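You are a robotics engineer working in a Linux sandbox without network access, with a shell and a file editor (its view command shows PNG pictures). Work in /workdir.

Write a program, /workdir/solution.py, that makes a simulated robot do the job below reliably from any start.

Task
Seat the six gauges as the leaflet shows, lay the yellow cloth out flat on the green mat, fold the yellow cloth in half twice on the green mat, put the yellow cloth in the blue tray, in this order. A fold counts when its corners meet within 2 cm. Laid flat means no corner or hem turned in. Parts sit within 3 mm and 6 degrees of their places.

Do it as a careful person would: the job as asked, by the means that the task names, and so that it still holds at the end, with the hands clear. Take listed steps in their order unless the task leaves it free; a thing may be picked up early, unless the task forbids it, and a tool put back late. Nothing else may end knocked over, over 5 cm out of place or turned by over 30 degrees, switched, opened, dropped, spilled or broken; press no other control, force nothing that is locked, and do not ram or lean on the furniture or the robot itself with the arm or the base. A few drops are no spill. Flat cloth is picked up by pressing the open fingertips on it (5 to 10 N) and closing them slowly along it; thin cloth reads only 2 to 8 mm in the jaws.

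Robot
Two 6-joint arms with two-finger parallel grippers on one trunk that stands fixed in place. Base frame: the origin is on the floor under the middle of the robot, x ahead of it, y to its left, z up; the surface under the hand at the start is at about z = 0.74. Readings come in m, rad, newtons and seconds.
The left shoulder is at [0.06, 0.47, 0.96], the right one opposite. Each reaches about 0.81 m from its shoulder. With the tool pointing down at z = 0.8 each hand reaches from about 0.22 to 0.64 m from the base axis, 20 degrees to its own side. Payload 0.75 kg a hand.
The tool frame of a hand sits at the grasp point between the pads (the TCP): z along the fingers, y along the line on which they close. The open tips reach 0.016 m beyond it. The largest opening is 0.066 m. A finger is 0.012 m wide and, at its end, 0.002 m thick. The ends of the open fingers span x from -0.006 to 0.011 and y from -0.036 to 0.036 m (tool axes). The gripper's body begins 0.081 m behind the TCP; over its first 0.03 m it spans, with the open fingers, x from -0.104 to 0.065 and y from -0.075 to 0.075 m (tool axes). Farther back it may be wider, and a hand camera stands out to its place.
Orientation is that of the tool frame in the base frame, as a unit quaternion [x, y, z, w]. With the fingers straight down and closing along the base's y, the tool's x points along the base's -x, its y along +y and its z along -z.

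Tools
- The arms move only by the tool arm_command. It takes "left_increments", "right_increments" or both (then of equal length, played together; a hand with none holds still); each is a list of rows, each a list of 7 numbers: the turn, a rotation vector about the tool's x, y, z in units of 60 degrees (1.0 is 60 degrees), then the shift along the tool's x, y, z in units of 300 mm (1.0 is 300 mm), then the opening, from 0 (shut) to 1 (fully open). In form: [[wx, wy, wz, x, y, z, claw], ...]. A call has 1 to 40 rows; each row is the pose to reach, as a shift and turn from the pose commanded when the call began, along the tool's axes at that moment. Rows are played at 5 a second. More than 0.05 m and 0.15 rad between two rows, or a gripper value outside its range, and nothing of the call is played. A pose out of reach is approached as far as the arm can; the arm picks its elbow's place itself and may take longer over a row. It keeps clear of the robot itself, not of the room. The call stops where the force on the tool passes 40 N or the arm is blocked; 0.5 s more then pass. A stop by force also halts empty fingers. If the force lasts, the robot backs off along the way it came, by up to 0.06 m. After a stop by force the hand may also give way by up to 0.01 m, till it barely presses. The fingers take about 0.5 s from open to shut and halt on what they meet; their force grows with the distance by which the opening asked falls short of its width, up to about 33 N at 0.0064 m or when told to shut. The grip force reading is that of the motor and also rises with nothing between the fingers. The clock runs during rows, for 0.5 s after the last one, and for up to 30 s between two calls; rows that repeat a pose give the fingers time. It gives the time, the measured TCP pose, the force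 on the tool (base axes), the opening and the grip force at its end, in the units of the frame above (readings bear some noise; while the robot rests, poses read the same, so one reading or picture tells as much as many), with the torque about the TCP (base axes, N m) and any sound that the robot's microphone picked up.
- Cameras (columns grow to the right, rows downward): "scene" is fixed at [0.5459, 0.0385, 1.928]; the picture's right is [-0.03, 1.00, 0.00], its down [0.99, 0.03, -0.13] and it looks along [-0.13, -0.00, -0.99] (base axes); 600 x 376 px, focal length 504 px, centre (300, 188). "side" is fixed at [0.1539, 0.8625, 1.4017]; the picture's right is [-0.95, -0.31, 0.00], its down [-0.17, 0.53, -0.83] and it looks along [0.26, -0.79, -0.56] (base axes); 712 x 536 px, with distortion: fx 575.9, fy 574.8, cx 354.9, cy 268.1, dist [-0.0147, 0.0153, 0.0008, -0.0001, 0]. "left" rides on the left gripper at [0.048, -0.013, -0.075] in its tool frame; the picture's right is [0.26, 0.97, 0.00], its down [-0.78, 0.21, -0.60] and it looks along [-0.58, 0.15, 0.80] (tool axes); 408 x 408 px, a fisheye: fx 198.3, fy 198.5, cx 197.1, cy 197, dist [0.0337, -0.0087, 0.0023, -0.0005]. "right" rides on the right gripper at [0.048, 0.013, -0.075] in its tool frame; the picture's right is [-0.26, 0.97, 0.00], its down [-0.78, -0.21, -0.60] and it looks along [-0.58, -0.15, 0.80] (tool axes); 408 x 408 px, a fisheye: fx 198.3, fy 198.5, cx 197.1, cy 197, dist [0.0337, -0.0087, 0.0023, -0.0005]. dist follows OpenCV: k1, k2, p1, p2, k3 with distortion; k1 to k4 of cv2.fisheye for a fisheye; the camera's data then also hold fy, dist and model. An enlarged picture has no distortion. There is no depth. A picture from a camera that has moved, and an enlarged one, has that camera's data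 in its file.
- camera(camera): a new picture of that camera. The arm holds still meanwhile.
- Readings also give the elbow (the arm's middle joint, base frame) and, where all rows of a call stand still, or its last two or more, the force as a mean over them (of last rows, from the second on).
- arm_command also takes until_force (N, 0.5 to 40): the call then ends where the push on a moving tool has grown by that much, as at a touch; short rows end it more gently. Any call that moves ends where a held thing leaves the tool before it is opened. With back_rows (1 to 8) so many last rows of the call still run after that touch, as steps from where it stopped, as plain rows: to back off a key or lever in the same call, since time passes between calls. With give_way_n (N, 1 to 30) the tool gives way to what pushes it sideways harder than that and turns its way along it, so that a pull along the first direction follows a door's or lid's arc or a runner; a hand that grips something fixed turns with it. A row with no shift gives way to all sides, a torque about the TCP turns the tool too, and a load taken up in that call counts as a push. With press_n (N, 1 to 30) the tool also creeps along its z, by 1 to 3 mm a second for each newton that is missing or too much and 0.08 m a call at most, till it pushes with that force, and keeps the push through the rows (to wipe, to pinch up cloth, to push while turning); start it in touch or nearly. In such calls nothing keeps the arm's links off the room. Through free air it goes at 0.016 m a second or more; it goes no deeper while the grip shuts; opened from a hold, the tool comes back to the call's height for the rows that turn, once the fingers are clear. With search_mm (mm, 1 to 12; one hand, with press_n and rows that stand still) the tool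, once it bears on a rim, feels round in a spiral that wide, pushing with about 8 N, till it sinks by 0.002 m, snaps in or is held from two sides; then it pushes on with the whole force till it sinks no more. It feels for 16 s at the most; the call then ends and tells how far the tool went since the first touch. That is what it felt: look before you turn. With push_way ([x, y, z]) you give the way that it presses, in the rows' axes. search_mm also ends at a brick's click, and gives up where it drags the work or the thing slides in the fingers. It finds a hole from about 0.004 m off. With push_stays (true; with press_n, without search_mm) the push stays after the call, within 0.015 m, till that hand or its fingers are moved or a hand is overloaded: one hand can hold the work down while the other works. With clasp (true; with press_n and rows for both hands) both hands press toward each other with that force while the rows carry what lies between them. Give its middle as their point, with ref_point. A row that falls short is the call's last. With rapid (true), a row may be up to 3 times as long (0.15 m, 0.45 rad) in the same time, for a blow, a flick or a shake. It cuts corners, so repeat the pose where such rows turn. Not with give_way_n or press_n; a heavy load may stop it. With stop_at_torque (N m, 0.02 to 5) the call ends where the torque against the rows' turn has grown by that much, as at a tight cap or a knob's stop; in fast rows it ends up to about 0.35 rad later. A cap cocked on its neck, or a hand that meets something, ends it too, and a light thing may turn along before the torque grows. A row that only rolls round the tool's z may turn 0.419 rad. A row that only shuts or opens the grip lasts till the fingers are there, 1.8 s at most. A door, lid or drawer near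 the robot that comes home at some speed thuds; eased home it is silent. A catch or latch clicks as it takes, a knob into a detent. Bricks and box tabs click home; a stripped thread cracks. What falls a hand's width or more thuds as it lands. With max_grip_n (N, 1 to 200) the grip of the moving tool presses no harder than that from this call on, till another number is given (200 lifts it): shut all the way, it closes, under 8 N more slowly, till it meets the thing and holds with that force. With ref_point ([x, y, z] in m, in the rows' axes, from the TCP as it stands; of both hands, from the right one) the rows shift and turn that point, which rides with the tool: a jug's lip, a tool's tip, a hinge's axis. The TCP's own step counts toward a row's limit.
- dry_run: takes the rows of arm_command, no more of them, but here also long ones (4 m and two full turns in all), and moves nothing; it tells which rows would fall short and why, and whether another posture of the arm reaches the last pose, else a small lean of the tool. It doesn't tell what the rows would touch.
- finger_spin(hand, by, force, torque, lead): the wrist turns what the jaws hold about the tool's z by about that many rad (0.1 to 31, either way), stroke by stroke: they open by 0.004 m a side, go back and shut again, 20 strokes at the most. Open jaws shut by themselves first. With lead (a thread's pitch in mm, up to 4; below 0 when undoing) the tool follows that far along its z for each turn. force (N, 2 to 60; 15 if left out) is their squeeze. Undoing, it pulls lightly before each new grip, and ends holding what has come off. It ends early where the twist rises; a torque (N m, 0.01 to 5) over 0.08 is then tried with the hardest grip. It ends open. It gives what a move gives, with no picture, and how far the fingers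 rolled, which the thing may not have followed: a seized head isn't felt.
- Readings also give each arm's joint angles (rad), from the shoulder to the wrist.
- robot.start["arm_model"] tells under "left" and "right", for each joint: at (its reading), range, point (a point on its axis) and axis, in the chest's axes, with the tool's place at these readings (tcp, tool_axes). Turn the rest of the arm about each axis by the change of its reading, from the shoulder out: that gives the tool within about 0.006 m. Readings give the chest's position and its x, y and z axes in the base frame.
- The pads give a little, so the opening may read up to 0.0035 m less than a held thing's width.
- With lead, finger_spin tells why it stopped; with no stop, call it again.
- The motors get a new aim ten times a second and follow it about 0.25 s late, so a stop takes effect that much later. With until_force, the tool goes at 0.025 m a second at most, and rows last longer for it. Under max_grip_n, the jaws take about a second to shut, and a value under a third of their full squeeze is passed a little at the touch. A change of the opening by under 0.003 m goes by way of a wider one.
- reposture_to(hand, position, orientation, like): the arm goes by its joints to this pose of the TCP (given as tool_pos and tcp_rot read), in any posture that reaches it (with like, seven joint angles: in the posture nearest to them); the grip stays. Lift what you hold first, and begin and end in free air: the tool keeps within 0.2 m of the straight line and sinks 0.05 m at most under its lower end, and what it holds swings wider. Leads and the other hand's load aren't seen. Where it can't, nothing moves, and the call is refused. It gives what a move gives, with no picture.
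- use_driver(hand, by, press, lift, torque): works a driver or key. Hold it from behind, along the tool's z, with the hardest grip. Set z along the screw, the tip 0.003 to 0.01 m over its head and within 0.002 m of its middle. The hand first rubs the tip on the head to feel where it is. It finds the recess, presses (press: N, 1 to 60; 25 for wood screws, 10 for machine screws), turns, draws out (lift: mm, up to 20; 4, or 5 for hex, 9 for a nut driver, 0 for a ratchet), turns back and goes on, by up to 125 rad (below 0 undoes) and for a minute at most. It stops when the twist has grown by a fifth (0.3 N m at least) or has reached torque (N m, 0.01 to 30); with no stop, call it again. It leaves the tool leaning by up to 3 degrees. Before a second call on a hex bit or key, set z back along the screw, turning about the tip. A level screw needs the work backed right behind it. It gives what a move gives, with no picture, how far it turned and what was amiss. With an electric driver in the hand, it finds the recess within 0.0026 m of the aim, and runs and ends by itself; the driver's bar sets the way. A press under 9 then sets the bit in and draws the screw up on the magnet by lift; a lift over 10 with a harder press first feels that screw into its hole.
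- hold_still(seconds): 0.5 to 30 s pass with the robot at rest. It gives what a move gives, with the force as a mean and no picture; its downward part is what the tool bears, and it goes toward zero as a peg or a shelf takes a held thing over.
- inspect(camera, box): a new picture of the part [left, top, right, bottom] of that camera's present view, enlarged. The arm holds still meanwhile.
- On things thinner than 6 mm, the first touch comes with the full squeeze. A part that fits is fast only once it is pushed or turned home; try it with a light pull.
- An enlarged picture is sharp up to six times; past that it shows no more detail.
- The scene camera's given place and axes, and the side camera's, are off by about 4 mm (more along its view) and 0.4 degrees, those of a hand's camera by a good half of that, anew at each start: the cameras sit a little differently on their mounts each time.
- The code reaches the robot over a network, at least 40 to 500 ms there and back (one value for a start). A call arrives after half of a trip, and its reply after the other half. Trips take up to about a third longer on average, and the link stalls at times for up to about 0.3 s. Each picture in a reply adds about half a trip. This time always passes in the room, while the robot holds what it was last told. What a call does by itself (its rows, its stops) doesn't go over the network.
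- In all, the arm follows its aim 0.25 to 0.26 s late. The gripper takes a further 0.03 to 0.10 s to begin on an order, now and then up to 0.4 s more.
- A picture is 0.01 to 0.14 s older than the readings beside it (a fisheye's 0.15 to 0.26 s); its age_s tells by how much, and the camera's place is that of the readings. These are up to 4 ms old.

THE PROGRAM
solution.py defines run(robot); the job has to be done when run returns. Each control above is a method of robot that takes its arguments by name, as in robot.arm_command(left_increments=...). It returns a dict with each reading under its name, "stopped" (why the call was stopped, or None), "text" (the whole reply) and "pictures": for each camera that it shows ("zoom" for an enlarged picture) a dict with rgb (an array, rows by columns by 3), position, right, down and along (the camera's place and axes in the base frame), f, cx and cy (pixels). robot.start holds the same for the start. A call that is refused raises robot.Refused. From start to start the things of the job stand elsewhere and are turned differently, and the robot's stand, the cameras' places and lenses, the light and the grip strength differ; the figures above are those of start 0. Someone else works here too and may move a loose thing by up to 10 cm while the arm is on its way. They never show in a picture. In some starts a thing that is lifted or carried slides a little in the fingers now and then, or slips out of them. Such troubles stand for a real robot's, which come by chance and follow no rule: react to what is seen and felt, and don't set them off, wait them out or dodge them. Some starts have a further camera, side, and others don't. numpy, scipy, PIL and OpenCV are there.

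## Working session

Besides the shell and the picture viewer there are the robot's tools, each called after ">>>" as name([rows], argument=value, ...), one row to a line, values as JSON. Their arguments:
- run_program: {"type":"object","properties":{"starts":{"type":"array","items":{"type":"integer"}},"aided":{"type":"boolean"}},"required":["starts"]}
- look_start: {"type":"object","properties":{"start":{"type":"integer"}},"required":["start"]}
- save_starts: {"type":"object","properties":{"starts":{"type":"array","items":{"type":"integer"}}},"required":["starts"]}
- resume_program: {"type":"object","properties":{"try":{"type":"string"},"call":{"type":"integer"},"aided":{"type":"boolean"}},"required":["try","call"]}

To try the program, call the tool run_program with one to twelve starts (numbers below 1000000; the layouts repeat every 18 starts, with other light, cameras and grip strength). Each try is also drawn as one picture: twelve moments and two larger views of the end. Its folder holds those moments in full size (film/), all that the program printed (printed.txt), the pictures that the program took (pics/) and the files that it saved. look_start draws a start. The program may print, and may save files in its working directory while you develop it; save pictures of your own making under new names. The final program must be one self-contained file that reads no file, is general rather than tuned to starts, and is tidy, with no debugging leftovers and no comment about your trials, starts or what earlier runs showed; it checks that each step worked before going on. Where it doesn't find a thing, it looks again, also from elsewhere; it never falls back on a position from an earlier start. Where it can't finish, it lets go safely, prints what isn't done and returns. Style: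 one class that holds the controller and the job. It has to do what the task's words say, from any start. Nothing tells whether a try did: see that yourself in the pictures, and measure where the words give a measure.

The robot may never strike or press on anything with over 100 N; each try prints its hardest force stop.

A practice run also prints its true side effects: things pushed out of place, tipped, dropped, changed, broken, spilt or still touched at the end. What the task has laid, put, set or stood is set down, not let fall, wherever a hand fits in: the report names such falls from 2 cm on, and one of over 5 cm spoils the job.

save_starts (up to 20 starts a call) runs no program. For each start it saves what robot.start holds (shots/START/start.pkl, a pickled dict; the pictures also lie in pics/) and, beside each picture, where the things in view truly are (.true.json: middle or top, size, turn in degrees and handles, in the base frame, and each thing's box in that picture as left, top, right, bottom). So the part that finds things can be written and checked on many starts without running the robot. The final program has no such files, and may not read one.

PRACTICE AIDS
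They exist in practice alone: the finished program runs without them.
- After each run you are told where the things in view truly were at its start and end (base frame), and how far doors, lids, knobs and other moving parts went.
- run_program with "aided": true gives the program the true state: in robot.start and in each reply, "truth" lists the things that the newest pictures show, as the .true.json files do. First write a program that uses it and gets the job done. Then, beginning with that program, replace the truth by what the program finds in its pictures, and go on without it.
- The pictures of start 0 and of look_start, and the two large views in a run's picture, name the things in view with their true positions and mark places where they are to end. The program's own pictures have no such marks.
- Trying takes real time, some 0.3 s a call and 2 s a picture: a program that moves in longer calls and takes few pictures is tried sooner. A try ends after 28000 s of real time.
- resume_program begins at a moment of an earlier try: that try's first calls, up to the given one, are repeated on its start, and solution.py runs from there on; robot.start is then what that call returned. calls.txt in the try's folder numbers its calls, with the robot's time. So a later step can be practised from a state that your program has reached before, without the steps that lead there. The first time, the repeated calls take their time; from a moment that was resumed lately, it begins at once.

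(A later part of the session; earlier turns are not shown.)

```bash
cd /workdir && ls && wc -l src/*.py && cat src/p0_head.py && cat src/init.txt && cat src/p1_arm.py
```

```text
__pycache__
build.py
cl.py
col.py
cv.py
dev.py
exp
fit.py
fit2.py
fit3.py
fitc.py
go.sh
kin.py
lg.sh
lib.py
loc.py
loc2.py
pics
ps.sh
runs
sheet.py
shots
solution.py
src
start0
tmp
   33 src/dbg.py
  100 src/p0_head.py
  239 src/p1_arm.py
  334 src/p2_see.py
   53 src/p3_room.py
  173 src/p5_cloth.py
  932 total
"""Seats six gauges in their stand, then spreads, folds and stows the yellow cloth.

The overhead camera makes a map of the bench. Each hand finds its true pose by matching its own
camera against that map, which also calibrates the arm. All places below are in the map's frame.
"""
import itertools

import cv2
import numpy as np
from scipy import ndimage, optimize
from scipy.spatial.transform import Rotation

HANDS = ("left", "right")
SIDE = {"left": 1.0, "right": -1.0}
UP = np.array([0.0, 0.0, 1.0])

TABLE_Z = 0.74
MAT_Z = 0.743
MAT_SIZE = np.array([0.38, 0.40])
MAT_COLOUR = np.array([85.0, 130.0, 104.0])
MAP_ORIGIN = np.array([0.15, -0.80])
MAP_SHAPE = (750, 1650)
MAP_STEP = 0.001

MAX_OPENING = 0.066
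TIP_LENGTH = 0.016
TIP_CORNER = 0.008
TIPS = np.array([0.002, 0.0, TIP_LENGTH])
WRIST_LENGTH = 0.2
#CONSTANTS


class Trouble(Exception):
    """A step did not work out."""


def turn(vector):
    """Rotation matrix of a rotation vector."""
    return cv2.Rodrigues(np.asarray(vector, float))[0]


def turn_of(matrix):
    """Rotation vector of a rotation matrix."""
    return Rotation.from_matrix(matrix).as_rotvec()


def tool_axes(yaw, pitch=0.0):
    """Tool pointing down, its fingers leaning by pitch toward the heading yaw (degrees)."""
    return turn(UP * np.radians(yaw)) @ turn([0, -np.radians(pitch), 0]) @ np.diag([-1.0, 1.0, -1.0])


def unit(vector):
    vector = np.asarray(vector, float)
    return vector / (np.linalg.norm(vector, axis=-1, keepdims=True) + 1e-12)


def length(vector):
    return np.linalg.norm(vector, axis=-1)


def heading(vector):
    return float(np.degrees(np.arctan2(vector[1], vector[0])))


def way(degrees):
    return np.array([np.cos(np.radians(degrees)), np.sin(np.radians(degrees))])


def wrap(degrees, period=360.0):
    return (degrees + period / 2) % period - period / 2


def at(xy, z):
    """Points in the plane, raised to the height z."""
    xy = np.asarray(xy, float)[..., :2]
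    return np.concatenate([xy, np.broadcast_to(z, xy.shape[:-1])[..., None]], -1)


def disc(radius):
    return cv2.getStructuringElement(cv2.MORPH_ELLIPSE, (2 * radius + 1, 2 * radius + 1))


def blur(image, sigma):
    return cv2.GaussianBlur(image, (0, 0), sigma)


def largest_blob(mask):
    count, labels, stats, _ = cv2.connectedComponentsWithStats(mask.astype(np.uint8))
    return labels == 1 + stats[1:, 4].argmax() if count > 1 else np.zeros(mask.shape, bool)


def outline_of(mask):
    """The longest outer contour of a mask, as (row, column) points."""
    contours = cv2.findContours(mask.astype(np.uint8), cv2.RETR_EXTERNAL, cv2.CHAIN_APPROX_NONE)[0]
    return max(contours, key=len)[:, 0, ::-1].astype(float)


class Job:
    """The controller of the two arms and the job that they do."""

        self.scene_pose = self.mat = self.mat_yaw = self.mat_mask = self.map = self.tiles = None
    # ---------------------------------------------------------------- arms

    def __init__(self, robot):
        self.robot = robot
        self.reading = robot.start
        self.chain, self.aim, self.goal, self.claw = {}, {}, {}, {}
        self.joints, self.slide, self.bias = {}, {}, {}
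        self.error, self.doubt, self.mount = {}, {}, {}
        self.gain, self.frames = {}, {}
        chest = np.array(robot.start["chest position"])
        used = [0, 1, 3, 4, 5, 6]
        for hand in HANDS:
            model = robot.start["arm_model"][hand]
            chain = self.chain[hand] = {
                "at": np.array(model["at"])[used], "range": np.array(model["range"])[used],
                "point": np.array(model["point"])[used] + chest, "axis": unit(np.array(model["axis"])[used]),
                "tcp": np.array(model["tcp"]) + chest,
                "axes": turn(turn_of(np.array(model["tool_axes"]).T))}
            self.aim[hand] = self.goal[hand] = chain["tcp"], chain["axes"]
            self.claw[hand] = min(1.0, self.opening(hand) / MAX_OPENING)
            self.joints[hand] = chain["at"].copy()
            self.slide[hand], self.bias[hand] = np.zeros(6), np.zeros(6)
            self.error[hand] = np.zeros(18)
            self.doubt[hand] = np.diag(np.r_[0.02, 0.01, 0.015, 0.06, 0.025, 0.05, 0.012, 0.02, 0.02,
                                             [0.002] * 3, [0.006, 0.006, 0.03], [0.008, 0.008, 0.003]] ** 2)
            picture = self.wrap_picture(robot.start["pictures"][hand], hand)
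            self.mount[hand] = {"shift": np.zeros(3), "turn": picture["axes"] @ chain["axes"],
                                "place": (picture["place"] - chain["tcp"]) @ chain["axes"]}
        #INIT

    def opening(self, hand):
        return self.reading[hand + "_gripper_width"]

    def forward(self, hand, joints):
        """Tool pose and Jacobian of the arm as its motors know it."""
        chain = self.chain[hand]
        rotation, shift, axes, points = np.eye(3), np.zeros(3), [], []
        for axis, point, angle in zip(chain["axis"], chain["point"], joints - chain["at"]):
            axes.append(rotation @ axis)
            points.append(rotation @ point + shift)
            step = turn(axis * angle)
            shift = shift + rotation @ (point - step @ point)
            rotation = rotation @ step
        place, axes = rotation @ chain["tcp"] + shift, np.array(axes)
        return place, rotation @ chain["axes"], np.vstack([np.cross(axes, place - np.array(points)).T, axes.T])

    def true_forward(self, hand, joints):
        """The same, corrected by the calibration: joint offsets, sag, tool offset and base offset."""
        error = self.error[hand]
        bent = joints + error[:6]
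        bent[[1, 2, 4]] -= error[6:9] * self.forward(hand, joints)[2][2, [1, 2, 4]]
        place, axes, jacobian = self.forward(hand, bent)
        return place + axes @ error[9:12] + error[15:], axes @ turn(error[12:15]), jacobian

    def inverse(self, hand, place, axes, joints, true=True):
        joints = joints.copy()
        for _ in range(40):
            now, now_axes, jacobian = (self.true_forward if true else self.forward)(hand, joints)
            miss = np.r_[place - now, turn_of(axes @ now_axes.T)]
            if np.abs(miss).max() < 3e-5:
                return joints
            step = np.linalg.solve(jacobian.T @ jacobian + 1e-6 * np.eye(6), jacobian.T @ miss)
            joints += step / max(1.0, np.abs(step).max() / 0.3)
        raise Trouble(f"the {hand} hand cannot reach {np.round(place, 2)}")

    def read_joints(self, hand):
        """Joint angles, refined by the finer reading of the tool's pose."""
        rough = np.array(self.reading[hand + "_joint angles"])[[0, 1, 3, 4, 5, 6]]
        place, axes, jacobian = self.forward(hand, rough)
        miss = np.array(self.reading[hand + "_tool_pos"]) - place
        return rough + jacobian[:3].T @ np.linalg.solve(jacobian[:3] @ jacobian[:3].T + 1e-3 * np.eye(3), miss)

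    def pose(self, hand):
        """Where the tool truly is."""
        return self.true_forward(hand, self.read_joints(hand))[:2]

    def learn_pose(self, hand, joints, place, axes, noise):
        """Kalman update of the calibration from one measured tool pose."""
        now, now_axes, jacobian = self.true_forward(hand, joints)
        effect = np.zeros((6, 18))
        effect[:, :6] = jacobian
        effect[:, 6:9] = -jacobian[:, [1, 2, 4]] * jacobian[2, [1, 2, 4]]
        effect[:3, 9:12] = effect[3:, 12:15] = now_axes
        effect[:3, 15:] = np.eye(3)
        doubt = self.doubt[hand] + effect.T @ effect * 1e-7
        gain = doubt @ effect.T @ np.linalg.inv(effect @ doubt @ effect.T + noise)
        self.error[hand] = self.error[hand] + gain @ np.r_[place - now, turn_of(axes @ now_axes.T)]
        self.doubt[hand] = (np.eye(18) - gain @ effect) @ doubt

    def lag(self, hand, joints, slide):
        """How far each motor's aim must lead its joint to overcome weight and friction."""
        lever = -self.forward(hand, joints)[2][2]
        middle = np.array([2, 12 - 42 * lever[1], -9 + 20 * lever[2], -11, 1 - 45 * lever[4], 5])
        width = np.array([2.5, 4 + 27 * lever[1], 7.5, 0, 3.5, 2.5])
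        return (middle + width * slide) * 1e-3 + self.bias[hand]

    def stretch(self, hand, place, axes):
        """Distance from shoulder to wrist, and the bend of the wrist, at a tool pose."""
        wrist = place - WRIST_LENGTH * axes[:, 2] - self.chain[hand]["point"][1]
        distance = length(wrist)
        slope = np.arcsin(wrist[2] / distance) - np.arccos(min(1.0, distance / 0.606))
        forearm = np.r_[np.cos(slope) * unit(wrist[:2]), np.sin(slope)]
        return distance, np.arccos(np.clip(forearm @ axes[:, 2], -1, 1))

    def bearing(self, hand, place):
        return heading(np.asarray(place)[:2] - self.chain[hand]["point"][1][:2])

    def least_pitch(self, hand, place, yaw, limit=0.555, most=80):
        """The smallest lean with which a place is in easy reach, or None."""
        for pitch in range(most + 1):
            distance, bend = self.stretch(hand, place, tool_axes(yaw, pitch))
            if distance < limit and bend < 2.0:
                return pitch
        return None

    def easy_axes(self, hand, place, yaw=None, pitch=0):
        """A comfortable tool orientation for a place."""
        yaw = self.bearing(hand, place) if yaw is None else yaw
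        least = self.least_pitch(hand, place, yaw)
        return tool_axes(yaw, max(pitch, 45 if least is None else least))

    def plan(self, routes, pace):
        """Cuts the hands' waypoints into equally many true poses with their openings."""
        paths = {hand: [] for hand in routes}
        now = {hand: (*self.goal[hand], self.claw[hand]) for hand in routes}
        for points in zip(*routes.values()):
            ends, rows = {}, 1
            for hand, point in zip(routes, points):
                place, axes, claw = now[hand]
                ends[hand] = (np.asarray(point.get("to", place), float) + point.get("by", 0.0),
                              point.get("axes", axes), point.get("claw", claw))
                rows = max(rows, point.get("rows", 1), length(ends[hand][0] - place) / pace,
                           length(turn_of(axes.T @ ends[hand][1])) / min(0.13, 8 * pace))
            for hand in routes:
                (place, axes, claw), end = now[hand], ends[hand]
                spin = turn_of(axes.T @ end[1])
                for part in np.linspace(0, 1, int(np.ceil(rows - 1e-6)) + 1)[1:]:
                    paths[hand].append((place + part * (end[0] - place), axes @ turn(part * spin),
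                                        claw + part * (end[2] - claw)))
            now = ends
        return paths

    def move(self, pace=0.035, rest=1, options=None, **routes):
        """Moves one or both hands through waypoints. A waypoint may give a place (to), a shift (by),
        an orientation (axes), an opening (claw) and a least number of rows."""
        routes = {hand: route if isinstance(route, list) else [route] for hand, route in routes.items()}
        paths, aims, ends = self.plan(routes, pace), {}, {}
        for hand, path in paths.items():
            joints, slide = self.joints[hand], self.slide[hand]
            aims[hand] = [(*self.aim[hand], self.claw[hand])]
            for place, axes, claw in path:
                before, joints = joints, self.inverse(hand, place, axes, joints)
                slide = np.clip(slide + (joints - before) / 0.002, -1, 1)
                aims[hand].append((*self.forward(hand, joints + self.lag(hand, joints, slide))[:2], claw))
            ends[hand] = joints, slide, path[-1][:2]
        for hand in paths:
            self.joints[hand], self.slide[hand], self.goal[hand] = ends[hand]
        return self.play(aims, rest, options or {})

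    def play(self, aims, rest, options):
        """Sends motor aims as rows. Returns whether all of them were played."""
        rows = {hand: [] for hand in aims}
        for pairs in zip(*(zip(aim, aim[1:]) for aim in aims.values())):
            spins = [turn_of(start[1].T @ end[1]) for start, end in pairs]
            count = max(max(length(end[0] - start[0]) / 0.048, length(spin) / 0.145, 1.0)
                        for (start, end), spin in zip(pairs, spins))
            for hand, (start, end), spin in zip(aims, pairs, spins):
                for part in np.linspace(0, 1, int(np.ceil(count)) + 1)[1:]:
                    rows[hand].append((start[0] + part * (end[0] - start[0]), start[1] @ turn(part * spin),
                                       start[2] + part * (end[2] - start[2])))
        rows = {hand: path + path[-1:] * rest for hand, path in rows.items()}
        for first in range(0, len(next(iter(rows.values()))), 40):
            call = {}
            for hand, path in rows.items():
                place, axes = self.aim[hand]
                call[hand + "_increments"] = [
                    np.r_[turn_of(axes.T @ row[1]) / (np.pi / 3), (row[0] - place) @ axes / 0.3,
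                          np.clip(row[2], 0, 1)].tolist() for row in path[first:first + 40]]
            self.reading = self.robot.arm_command(**call, **options)
            for hand, path in rows.items():
                last = path[first:first + 40][-1]
                self.aim[hand], self.claw[hand] = last[:2], last[2]
            self.trace_call(rows, options)  #dbg
            if self.reading["stopped"] or "out of reach" in self.reading["text"]:
                for hand in rows:
                    self.resume(hand, exact=bool(self.reading["stopped"]))
                return False
        return True

    def resume(self, hand, exact):
        """Takes up the pose at which a call has left a hand."""
        joints = self.joints[hand] = self.read_joints(hand)
        self.goal[hand] = self.pose(hand)
        self.aim[hand] = self.forward(hand, joints + (0 if exact else self.lag(hand, joints, 0)))[:2]
        if self.claw[hand] > 0:
            self.claw[hand] = min(1.0, self.opening(hand) / MAX_OPENING)

    def settle(self, hands, across=0.001, height=0.003, tries=5):
        """Corrects the hands until they rest at their goals. Returns whether they do."""
        for attempt in range(tries + 1):
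            aims = {}
            for hand in hands:
                now = self.read_joints(hand)
                miss = self.goal[hand][0] - self.pose(hand)[0]
                if length(miss[:2]) < across and abs(miss[2]) < height:
                    continue
                place = self.goal[hand][0] - UP * miss[2] * (abs(miss[2]) < height)
                wanted = self.joints[hand] = self.inverse(hand, place, self.goal[hand][1], now)
                if attempt == tries:
                    return False
                step = wanted - now
                sent = self.inverse(hand, *self.aim[hand], now, true=False)
                slide = np.where(np.abs(step) > 0.002, np.sign(step), self.slide[hand])
                target = sent + step + 0.7 * (self.lag(hand, now, slide) - self.lag(hand, now, self.slide[hand]))
                self.slide[hand] = slide
                self.bias[hand] += np.clip(target - wanted - self.lag(hand, wanted, slide), -0.015, 0.015)
                self.bias[hand] = np.clip(self.bias[hand], -0.03, 0.03)
                aims[hand] = [(*self.aim[hand], self.claw[hand]), (*self.forward(hand, target)[:2], self.claw[hand])]
            if not aims:
                return True
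            self.play(aims, 1, {})
        return False

    def park(self, *hands):
        """Raises the hands and draws them back out of the overhead camera's view."""
        routes = {}
        for hand in hands:
            place, axes = self.goal[hand]
            raised = at(place, max(place[2], 0.92))
            if self.stretch(hand, raised, axes)[0] > 0.575:
                raised[:2] -= 0.03 * way(self.bearing(hand, place))
            between = np.array([min(place[0], 0.3), 0.25 * SIDE[hand], 1.04])
            routes[hand] = [{"to": raised}, {"to": between, "axes": self.easy_axes(hand, between)},
                            {"to": [0.15, 0.22 * SIDE[hand], 1.06], "axes": tool_axes(-70 * SIDE[hand])}]
            if length(place - routes[hand][2]["to"]) < 0.02:
                del routes[hand]
        if routes:
            self.move(pace=0.045, rest=0, **routes)
```

```bash
cd /workdir && cat src/p2_see.py
```

```text
    # ---------------------------------------------------------------- cameras

    def wrap_picture(self, raw, camera):
        """A picture with its colours balanced and its camera's data in one place."""
        axes = turn(turn_of(np.array([raw["right"], raw["down"], raw["along"]])))
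        rgb = np.clip(raw["rgb"] * self.gain.get(camera, 1.0), 0, 255).astype(np.uint8)
        return {"rgb": rgb, "place": np.array(raw["position"], float), "axes": axes,
                "f": np.array([raw["f"], raw.get("fy", raw["f"])]), "centre": np.array([raw["cx"], raw["cy"]]) - 0.5,
                "fisheye": np.array(raw["dist"]) if raw.get("model") == "fisheye" else None}

    @staticmethod
    def project(picture, points):
        local = (np.asarray(points) - picture["place"]) @ picture["axes"].T
        if picture["fisheye"] is None:
            flat = local[..., :2] / np.maximum(local[..., 2:], 1e-3)
        else:
            angle = np.arctan2(length(local[..., :2]), local[..., 2])
            flat = unit(local[..., :2]) * (angle * np.polyval([*picture["fisheye"][::-1], 1], angle ** 2))[..., None]
        return flat * picture["f"] + picture["centre"]

    @staticmethod
    def rays(picture, pixels):
        """Unit rays through pixels, in the camera's own axes."""
        flat = (np.asarray(pixels, float) - picture["centre"]) / picture["f"]
        if picture["fisheye"] is None:
            return unit(at(flat, 1.0))
        radius = angle = length(flat)
        for _ in range(4):
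            angle = radius / np.polyval([*picture["fisheye"][::-1], 1], angle ** 2)
        return at(unit(flat) * np.sin(angle)[..., None], np.cos(angle))

    def on_plane(self, picture, pixels, z):
        rays = self.rays(picture, pixels) @ picture["axes"]
        return picture["place"] + rays * ((z - picture["place"][2]) / np.minimum(rays[..., 2], -1e-3))[..., None]

    def sample(self, picture, points, image=None):
        """What a picture shows at a grid of points, and which of them it shows."""
        image = picture["rgb"] if image is None else image
        pixels = self.project(picture, points).astype(np.float32)
        seen = ((pixels > 0.5) & (pixels < np.array(image.shape[1::-1]) - 1.5)).all(-1)
        if picture["fisheye"] is not None:
            seen &= length(pixels - picture["centre"]) < 215
        return cv2.remap(image, pixels, None, cv2.INTER_LINEAR, borderMode=cv2.BORDER_REPLICATE), seen

    @staticmethod
    def plane(corner, shape, z, step=MAP_STEP):
        """A level grid of points: rows run along x, columns along y."""
        return at(np.asarray(corner)[:2] + step * np.moveaxis(np.indices(shape), 0, -1), z)

    def take(self, camera, points=None):
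        """A new picture; with points, an enlarged one that shows them. Its pose is the best one known."""
        if points is None:
            picture = self.frames[camera] = self.wrap_picture(self.robot.camera(camera=camera)["pictures"][camera], camera)
        else:
            frame = self.frames[camera]
            if camera in HANDS:
                frame = dict(frame, **self.camera_pose(camera, *self.pose(camera)))
            size = np.array(frame["rgb"].shape[1::-1])
            pixels = self.project(frame, np.reshape(points, (-1, 3)))
            low = np.clip(pixels.min(0), 0, size - 24)
            picture = self.enlarge(camera, low, np.clip(pixels.max(0), low + 24, size))
        if camera in HANDS:
            picture["joints"] = self.picture_joints(camera, picture)
            picture.update(self.camera_pose(camera, *self.true_forward(camera, picture["joints"])[:2]))
        elif self.scene_pose:
            picture.update(self.scene_pose)
        self.trace_picture(camera, picture)  #dbg
        return picture

    def enlarge(self, camera, low, high):
        reply = self.robot.inspect(camera=camera, box=[*map(float, low), *map(float, high)])
        return self.wrap_picture(reply["pictures"]["zoom"], camera)

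    def picture_joints(self, hand, picture):
        """The joint readings that belong to a hand camera's stated pose."""
        axes = picture["axes"].T @ self.mount[hand]["turn"]
        place = picture["place"] - axes @ self.mount[hand]["place"]
        return self.inverse(hand, place, axes, self.read_joints(hand), true=False)

    def camera_pose(self, hand, place, axes):
        mount = self.mount[hand]
        return {"place": place + axes @ (mount["place"] + mount["shift"]), "axes": mount["turn"] @ axes.T}

    def tool_pose(self, hand, picture):
        mount = self.mount[hand]
        axes = picture["axes"].T @ mount["turn"]
        return picture["place"] - axes @ (mount["place"] + mount["shift"]), axes

    # ---------------------------------------------------------------- colours

    @staticmethod
    def tints(rgb, sigma=0.8):
        """Redness, yellowness and lightness as logarithms, so that shade leaves the first two alone."""
        log = np.log(blur(rgb, sigma).astype(np.float32) + 6)
        return log[..., 0] - log[..., 1], log[..., 1] - log[..., 2], log[..., 1]

    def is_mat(self, rgb):
        red, yellow, light = self.tints(rgb)
        return (red < -0.2) & (yellow > 0.04) & (yellow < 0.5) & (light > 3.3)

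    def is_wood(self, rgb):
        red, yellow, light = self.tints(rgb)
        return (red > 0.07) & (red < 0.33) & (yellow > 0.14) & (yellow < 0.62) & (light > 4.3)

    def is_bench(self, rgb, margin):
        bare = cv2.morphologyEx((self.is_mat(rgb) | self.is_wood(rgb)).astype(np.uint8), cv2.MORPH_CLOSE, disc(margin + 1))
        return cv2.erode(cv2.morphologyEx(bare, cv2.MORPH_OPEN, disc(margin + 2)), disc(margin))

    def balance(self, camera):
        """Sets a camera's colour gains so that the mat has its known colour."""
        self.gain.pop(camera, None)
        picture = self.take(camera)
        mat = cv2.erode(largest_blob(self.is_mat(picture["rgb"])).astype(np.uint8), disc(3)) > 0
        if mat.sum() < 500:
            raise Trouble(f"the {camera} camera does not show the green mat")
        self.gain[camera] = MAT_COLOUR / np.median(picture["rgb"][mat], axis=0)
        picture["rgb"] = np.clip(picture["rgb"] * self.gain[camera], 0, 255).astype(np.uint8)
        return picture

    # ---------------------------------------------------------------- the map of the bench

    def mosaic(self, pictures, points):
        image = np.zeros((*points.shape[:2], 3), np.uint8)
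        for picture in pictures:
            part, seen = self.sample(picture, points)
            image[seen] = part[seen]
        return image

    def take_tiles(self, low, high):
        """Enlarged overhead pictures that cover a part of the bench at about the map's fineness."""
        frame = self.frames["scene"]
        full = np.array(frame["rgb"].shape[1::-1])
        size = full / min(6.0, (frame["place"][2] - TABLE_Z) / frame["f"][0] / MAP_STEP)
        shape = np.ceil((np.asarray(high) - low) / 0.02).astype(int) + 1
        pixels = self.project(frame, self.plane(low, shape, TABLE_Z, 0.02)).reshape(-1, 2)
        pixels = pixels[((pixels > 0) & (pixels < full)).all(1)]
        tiles = []
        while len(pixels) > 3:
            top = pixels[:, 1].min() - 2
            corner = np.array([pixels[pixels[:, 1] < top + size[1] - 2, 0].min() - 2, top])
            corner = np.clip(corner, 0, full - size)
            tiles.append(dict(self.enlarge("scene", corner, corner + size), **self.scene_pose))
            pixels = pixels[~((pixels >= corner) & (pixels <= corner + size)).all(1)]
        return tiles

    def find_mat(self, pictures):
        """The mat's middle and turn, and points on its edges with the side that each belongs to."""
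        points = self.plane(MAP_ORIGIN, MAP_SHAPE, MAT_Z)
        image = self.mosaic(pictures, points)
        mask = largest_blob(cv2.morphologyEx(self.is_mat(image).astype(np.uint8), cv2.MORPH_OPEN, disc(4)))
        if mask.sum() * MAP_STEP ** 2 < 0.05:
            raise Trouble("the green mat is not in view")
        middle, _, angle = cv2.minAreaRect(outline_of(mask).astype(np.float32))
        middle, angle = MAP_ORIGIN + np.array(middle) * MAP_STEP, wrap(angle, 90)
        colour = blur(image.astype(np.float32), 0.7)
        excess = colour[..., 0] - colour[..., 1]
        offsets, edges = np.arange(-14, 14.1, 0.25) * 1e-3, []
        for side in range(4):
            out, along = way(angle + 90 * side), way(angle + 90 * side + 90)
            for slide in np.linspace(-0.17, 0.17, 35):
                line = middle + slide * along + (MAT_SIZE[side % 2] / 2 + offsets[:, None]) * out
                values = ndimage.map_coordinates(excess, ((line - MAP_ORIGIN) / MAP_STEP).T, order=1)
                inner, outer = values[:12].mean(), values[-12:].mean()
                if inner < -20 and outer > 15:
                    edges.append((side, line[np.argmax(values > (inner + outer) / 2)]))
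        return middle, angle, edges

    def survey(self):
        """Maps the bench; the mat's known size corrects the overhead camera's pose."""
        self.park(*HANDS)
        frame = self.balance("scene")
        self.scene_pose = {"place": frame["place"], "axes": frame["axes"]}
        middle = self.find_mat([frame])[0]
        tiles = self.take_tiles(middle + [-0.23, -0.52], middle + [0.21, 0.62])
        middle, angle, edges = self.find_mat([frame] + tiles)
        sides = np.array([side for side, _ in edges])
        pixels = self.project(frame, at([point for _, point in edges], MAT_Z))

        def posed(change):
            return {"place": frame["place"] + change[:3], "axes": frame["axes"] @ turn(change[3:6])}

        def misses(change):
            points = self.on_plane(dict(frame, **posed(change)), pixels, MAT_Z)[:, :2] - middle - change[6:8]
            gaps = (points * way(angle + change[8] + 90 * sides).T).sum(1) - MAT_SIZE[sides % 2] / 2
            return np.r_[gaps / 0.001, change[:6] / [0.004, 0.004, 0.012, 0.007, 0.007, 0.007]]

        change = optimize.least_squares(misses, np.zeros(9), loss="soft_l1", x_scale=0.01).x
        self.scene_pose = posed(change)
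        self.mat, self.mat_yaw = middle + change[6:8], angle + change[8]
        self.log("survey", change, self.mat, self.mat_yaw, len(tiles))  #dbg
        for picture in [frame] + tiles:
            picture.update(self.scene_pose)
        grid = self.plane(MAP_ORIGIN, MAP_SHAPE, TABLE_Z)
        self.mat_mask = self.on_mat(grid).astype(np.uint8)
        grid[..., 2] += (MAT_Z - TABLE_Z) * cv2.dilate(self.mat_mask, disc(3))
        self.tiles = [frame] + tiles
        image = self.mosaic(self.tiles, grid)
        image = np.dstack([image, 255 * self.is_bench(image, 3)]).astype(np.uint8)
        self.map = [image, blur(image, 1.5), blur(image, 4)]

    def on_mat(self, points, margin=0.0):
        local = (np.asarray(points)[..., :2] - self.mat) @ np.array([way(self.mat_yaw), way(self.mat_yaw + 90)]).T
        return (np.abs(local) < MAT_SIZE / 2 - margin).all(-1)

    def ground(self, point):
        return MAT_Z if self.on_mat(point) else TABLE_Z

    # ---------------------------------------------------------------- where a hand truly is

    def map_view(self, place, axes, rays, pixel_angle):
        """The map as a camera would see it, which pixels show bare bench, and their distances."""
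        world = rays @ axes.astype(np.float32)
        sink = np.minimum(world[..., 2], -0.02)

        def hit(z):
            distance = ((z - place[2]) / sink).astype(np.float32)
            cell = (place[:2] - MAP_ORIGIN).astype(np.float32) + distance[..., None] * world[..., :2]
            return distance, np.ascontiguousarray(cell[..., ::-1] / np.float32(MAP_STEP))

        (near, near_cell), (far, far_cell) = hit(MAT_Z), hit(TABLE_Z)
        raised = (cv2.remap(self.mat_mask, near_cell, None, cv2.INTER_NEAREST)
                  | cv2.remap(self.mat_mask, far_cell, None, cv2.INTER_NEAREST)) > 0
        distance, cell = np.where(raised, near, far), np.where(raised[..., None], near_cell, far_cell)
        footprint = distance * pixel_angle / np.sqrt(-sink) / MAP_STEP
        image = cv2.remap(self.map[0], cell, None, cv2.INTER_LINEAR)
        for least, level in zip((2.5, 7), self.map[1:]):
            image = np.where((footprint > least)[..., None], cv2.remap(level, cell, None, cv2.INTER_LINEAR), image)
        return image[..., :3], (image[..., 3] > 200) & (sink < -0.15), distance

    @staticmethod
    def texture(rgb, mask, fine, coarse):
        """Band-passed lightness and redness of a picture's masked part, with even contrast."""
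        log = np.log(rgb.astype(np.float32) + 8)
        layers = np.dstack([log[..., 0] + log[..., 1], 2 * (log[..., 0] - log[..., 1])]) * mask[..., None]
        weights = [blur(mask, sigma)[..., None] + 1e-4 for sigma in (fine, coarse)]
        layers = blur(layers, fine) / weights[0] - blur(layers, coarse) / weights[1]
        return layers / np.sqrt(blur((layers ** 2).sum(-1) * mask, coarse)[..., None] / weights[1] + 0.03 ** 2)

    def match_map(self, picture, rough):
        """Aligns a hand camera's picture with the map: its pose, the likeness and the pose's covariance."""
        place, axes = picture["place"], picture["axes"]
        bench = 255 * self.is_bench(picture["rgb"], 2)
        prior = np.diag(1 / np.repeat([0.02, 0.08] if rough else [0.003, 0.012], 3) ** 2)
        levels = [(4, 3, 12, 6), (4, 1.2, 5, 5)] * rough + [(2, 1.5, 6, 2), (2, 1, 4, 3), (1, 1, 4, 3)]
        for step, fine, coarse, rounds in levels:
            size = (picture["rgb"].shape[1] // step, picture["rgb"].shape[0] // step)
            pixels = np.moveaxis(np.indices(size[::-1]), 0, -1)[..., ::-1] * step + (step - 1) / 2
            rays = self.rays(picture, pixels).astype(np.float32)
            image = cv2.resize(picture["rgb"], size, interpolation=cv2.INTER_AREA)
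            bare = cv2.resize(bench, size, interpolation=cv2.INTER_AREA) > 200
            slopes = [slope / (slope ** 2).sum(-1, keepdims=True) for slope in np.gradient(rays, axis=(0, 1))]
            for _ in range(rounds):
                view, known, distance = self.map_view(place, axes, rays, step / picture["f"][0])
                mask = (known & bare).astype(np.float32)
                seen, mapped = self.texture(image, mask, fine, coarse), self.texture(view, mask, fine, coarse)
                used = cv2.erode(mask, disc(1)) > 0
                if used.sum() * step ** 2 < 3000:
                    return picture["place"], picture["axes"], 0.0, None
                edges = np.gradient((seen + mapped) / 2, axis=(0, 1))
                pull = sum(edge[used][..., None] * slope[used][:, None] for edge, slope in zip(edges, slopes))
                effect = np.concatenate([pull / distance[used][:, None, None], np.cross(rays[used][:, None], pull)], -1)
                effect, miss = effect.reshape(-1, 6), (seen - mapped)[used].ravel()
                both, one, other = (blur((a * b).sum(-1) * mask, coarse)[used]
                                    for a, b in ((seen, mapped), (seen, seen), (mapped, mapped)))
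                trust = 0.1 + np.clip(both / np.sqrt(one * other + 1e-6), 0, 1) ** 2 if step < 4 else 1 + 0 * both
                weighted = effect.T * (np.repeat(trust, 2) / (1 + miss ** 2) / (30 * fine ** 2))
                information = weighted @ effect + prior
                drift = np.r_[axes @ (place - picture["place"]), turn_of(picture["axes"] @ axes.T)]
                change = np.linalg.solve(information, weighted @ miss - prior @ drift)
                place, axes = place + change[:3] @ axes, turn(-change[3:]) @ axes
        likeness = (seen * mapped)[used].sum() / np.sqrt((seen ** 2)[used].sum() * (mapped ** 2)[used].sum())
        return place, axes, likeness, np.linalg.inv(information)

    def locate(self, hand, picture=None, rough=False):
        """A hand camera's picture with its measured pose; the measurement also calibrates the arm."""
        picture = picture or self.take(hand)
        place, axes, likeness, covariance = self.match_map(picture, rough)
        picture["located"] = bool(likeness > (0.5 if rough else 0.3))
        self.log("locate", hand, round(likeness, 2), (place - picture["place"]) * 1e3, np.degrees(turn_of(axes.T @ picture["axes"])))  #dbg
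        if picture["located"]:
            picture.update(place=place, axes=axes)
            tool = self.tool_pose(hand, picture)
            carry = np.kron(np.eye(2), axes.T)
            carry[:3, 3:] = np.cross(axes, tool[0] - place).T
            noise = carry @ covariance @ carry.T + np.diag(np.repeat([0.0006, 0.002], 3) ** 2)
            for _ in range(1 + rough):
                self.learn_pose(hand, picture["joints"], *tool, noise * (1 + rough))
        return picture

    def find_fingertips(self, hand, picture):
        """Corrects the hand camera's place on the gripper by where it sees the open fingers' tips."""
        place, axes = self.tool_pose(hand, picture)
        tips = np.array([[TIP_CORNER, side * self.opening(hand) / 2, TIP_LENGTH - 0.001] for side in (-1, 1)])
        light = picture["rgb"].max(-1).astype(np.float32)
        found = []
        for tip in tips:
            guess, ahead = self.project(picture, place + (tip + [[0, 0, 0], [0.005, -0.1 * tip[1], 0]]) @ axes.T)
            pixels = guess + np.moveaxis(np.indices((145, 145)), 0, -1) * 0.25 - 18
            values = cv2.remap(light, pixels.astype(np.float32), None, cv2.INTER_CUBIC)
            dark, bright = np.percentile(values, [8, 70])
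            if bright < dark + 40:
                return
            finger = pixels[largest_blob(values < (dark + bright) / 2)]
            found.append(finger[np.argmax(finger @ unit(ahead - guess))])

        def misses(shift):
            moved = dict(picture, place=place + axes @ (self.mount[hand]["place"] + shift))
            return np.r_[(self.project(moved, place + tips @ axes.T) - found).ravel(), shift / 0.004]

        fit = optimize.least_squares(misses, np.zeros(3), x_scale=0.001)
        self.log("tips", hand, fit.x * 1e3, fit.fun)  #dbg
        if np.abs(fit.fun[:4]).max() < 2.5 and length(fit.x) < 0.012:
            self.mount[hand]["shift"] = fit.x

    def calibrate(self):
        """Looks at the bench from several poses with both hands to learn their errors."""
        views = [(-0.1, 0.14, 0.99, 0, 0), (-0.12, 0.3, 0.93, 25, 0), (0.04, 0.25, 0.94, -10, 25), (-0.1, 0.17, 0.92, -25, 15)]
        located = dict.fromkeys(HANDS, 0)
        for x, y, z, yaw, pitch in views:
            routes = {}
            for hand in HANDS:
                place = at(self.mat + [x, y * SIDE[hand]], z)
                axes = self.easy_axes(hand, place, self.bearing(hand, place) + yaw * SIDE[hand], pitch)
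                routes[hand] = {"to": place, "axes": axes, "claw": 1.0}
            self.move(pace=0.045, rest=2, **routes)
            for hand in HANDS:
                picture = None
                if hand not in self.gain:
                    picture = self.balance(hand)
                    self.find_fingertips(hand, picture)
                located[hand] += self.locate(hand, picture, rough=located[hand] < 3)["located"]
        if min(located.values()) < 2:
            raise Trouble("the hands cannot find their place over the bench")
```

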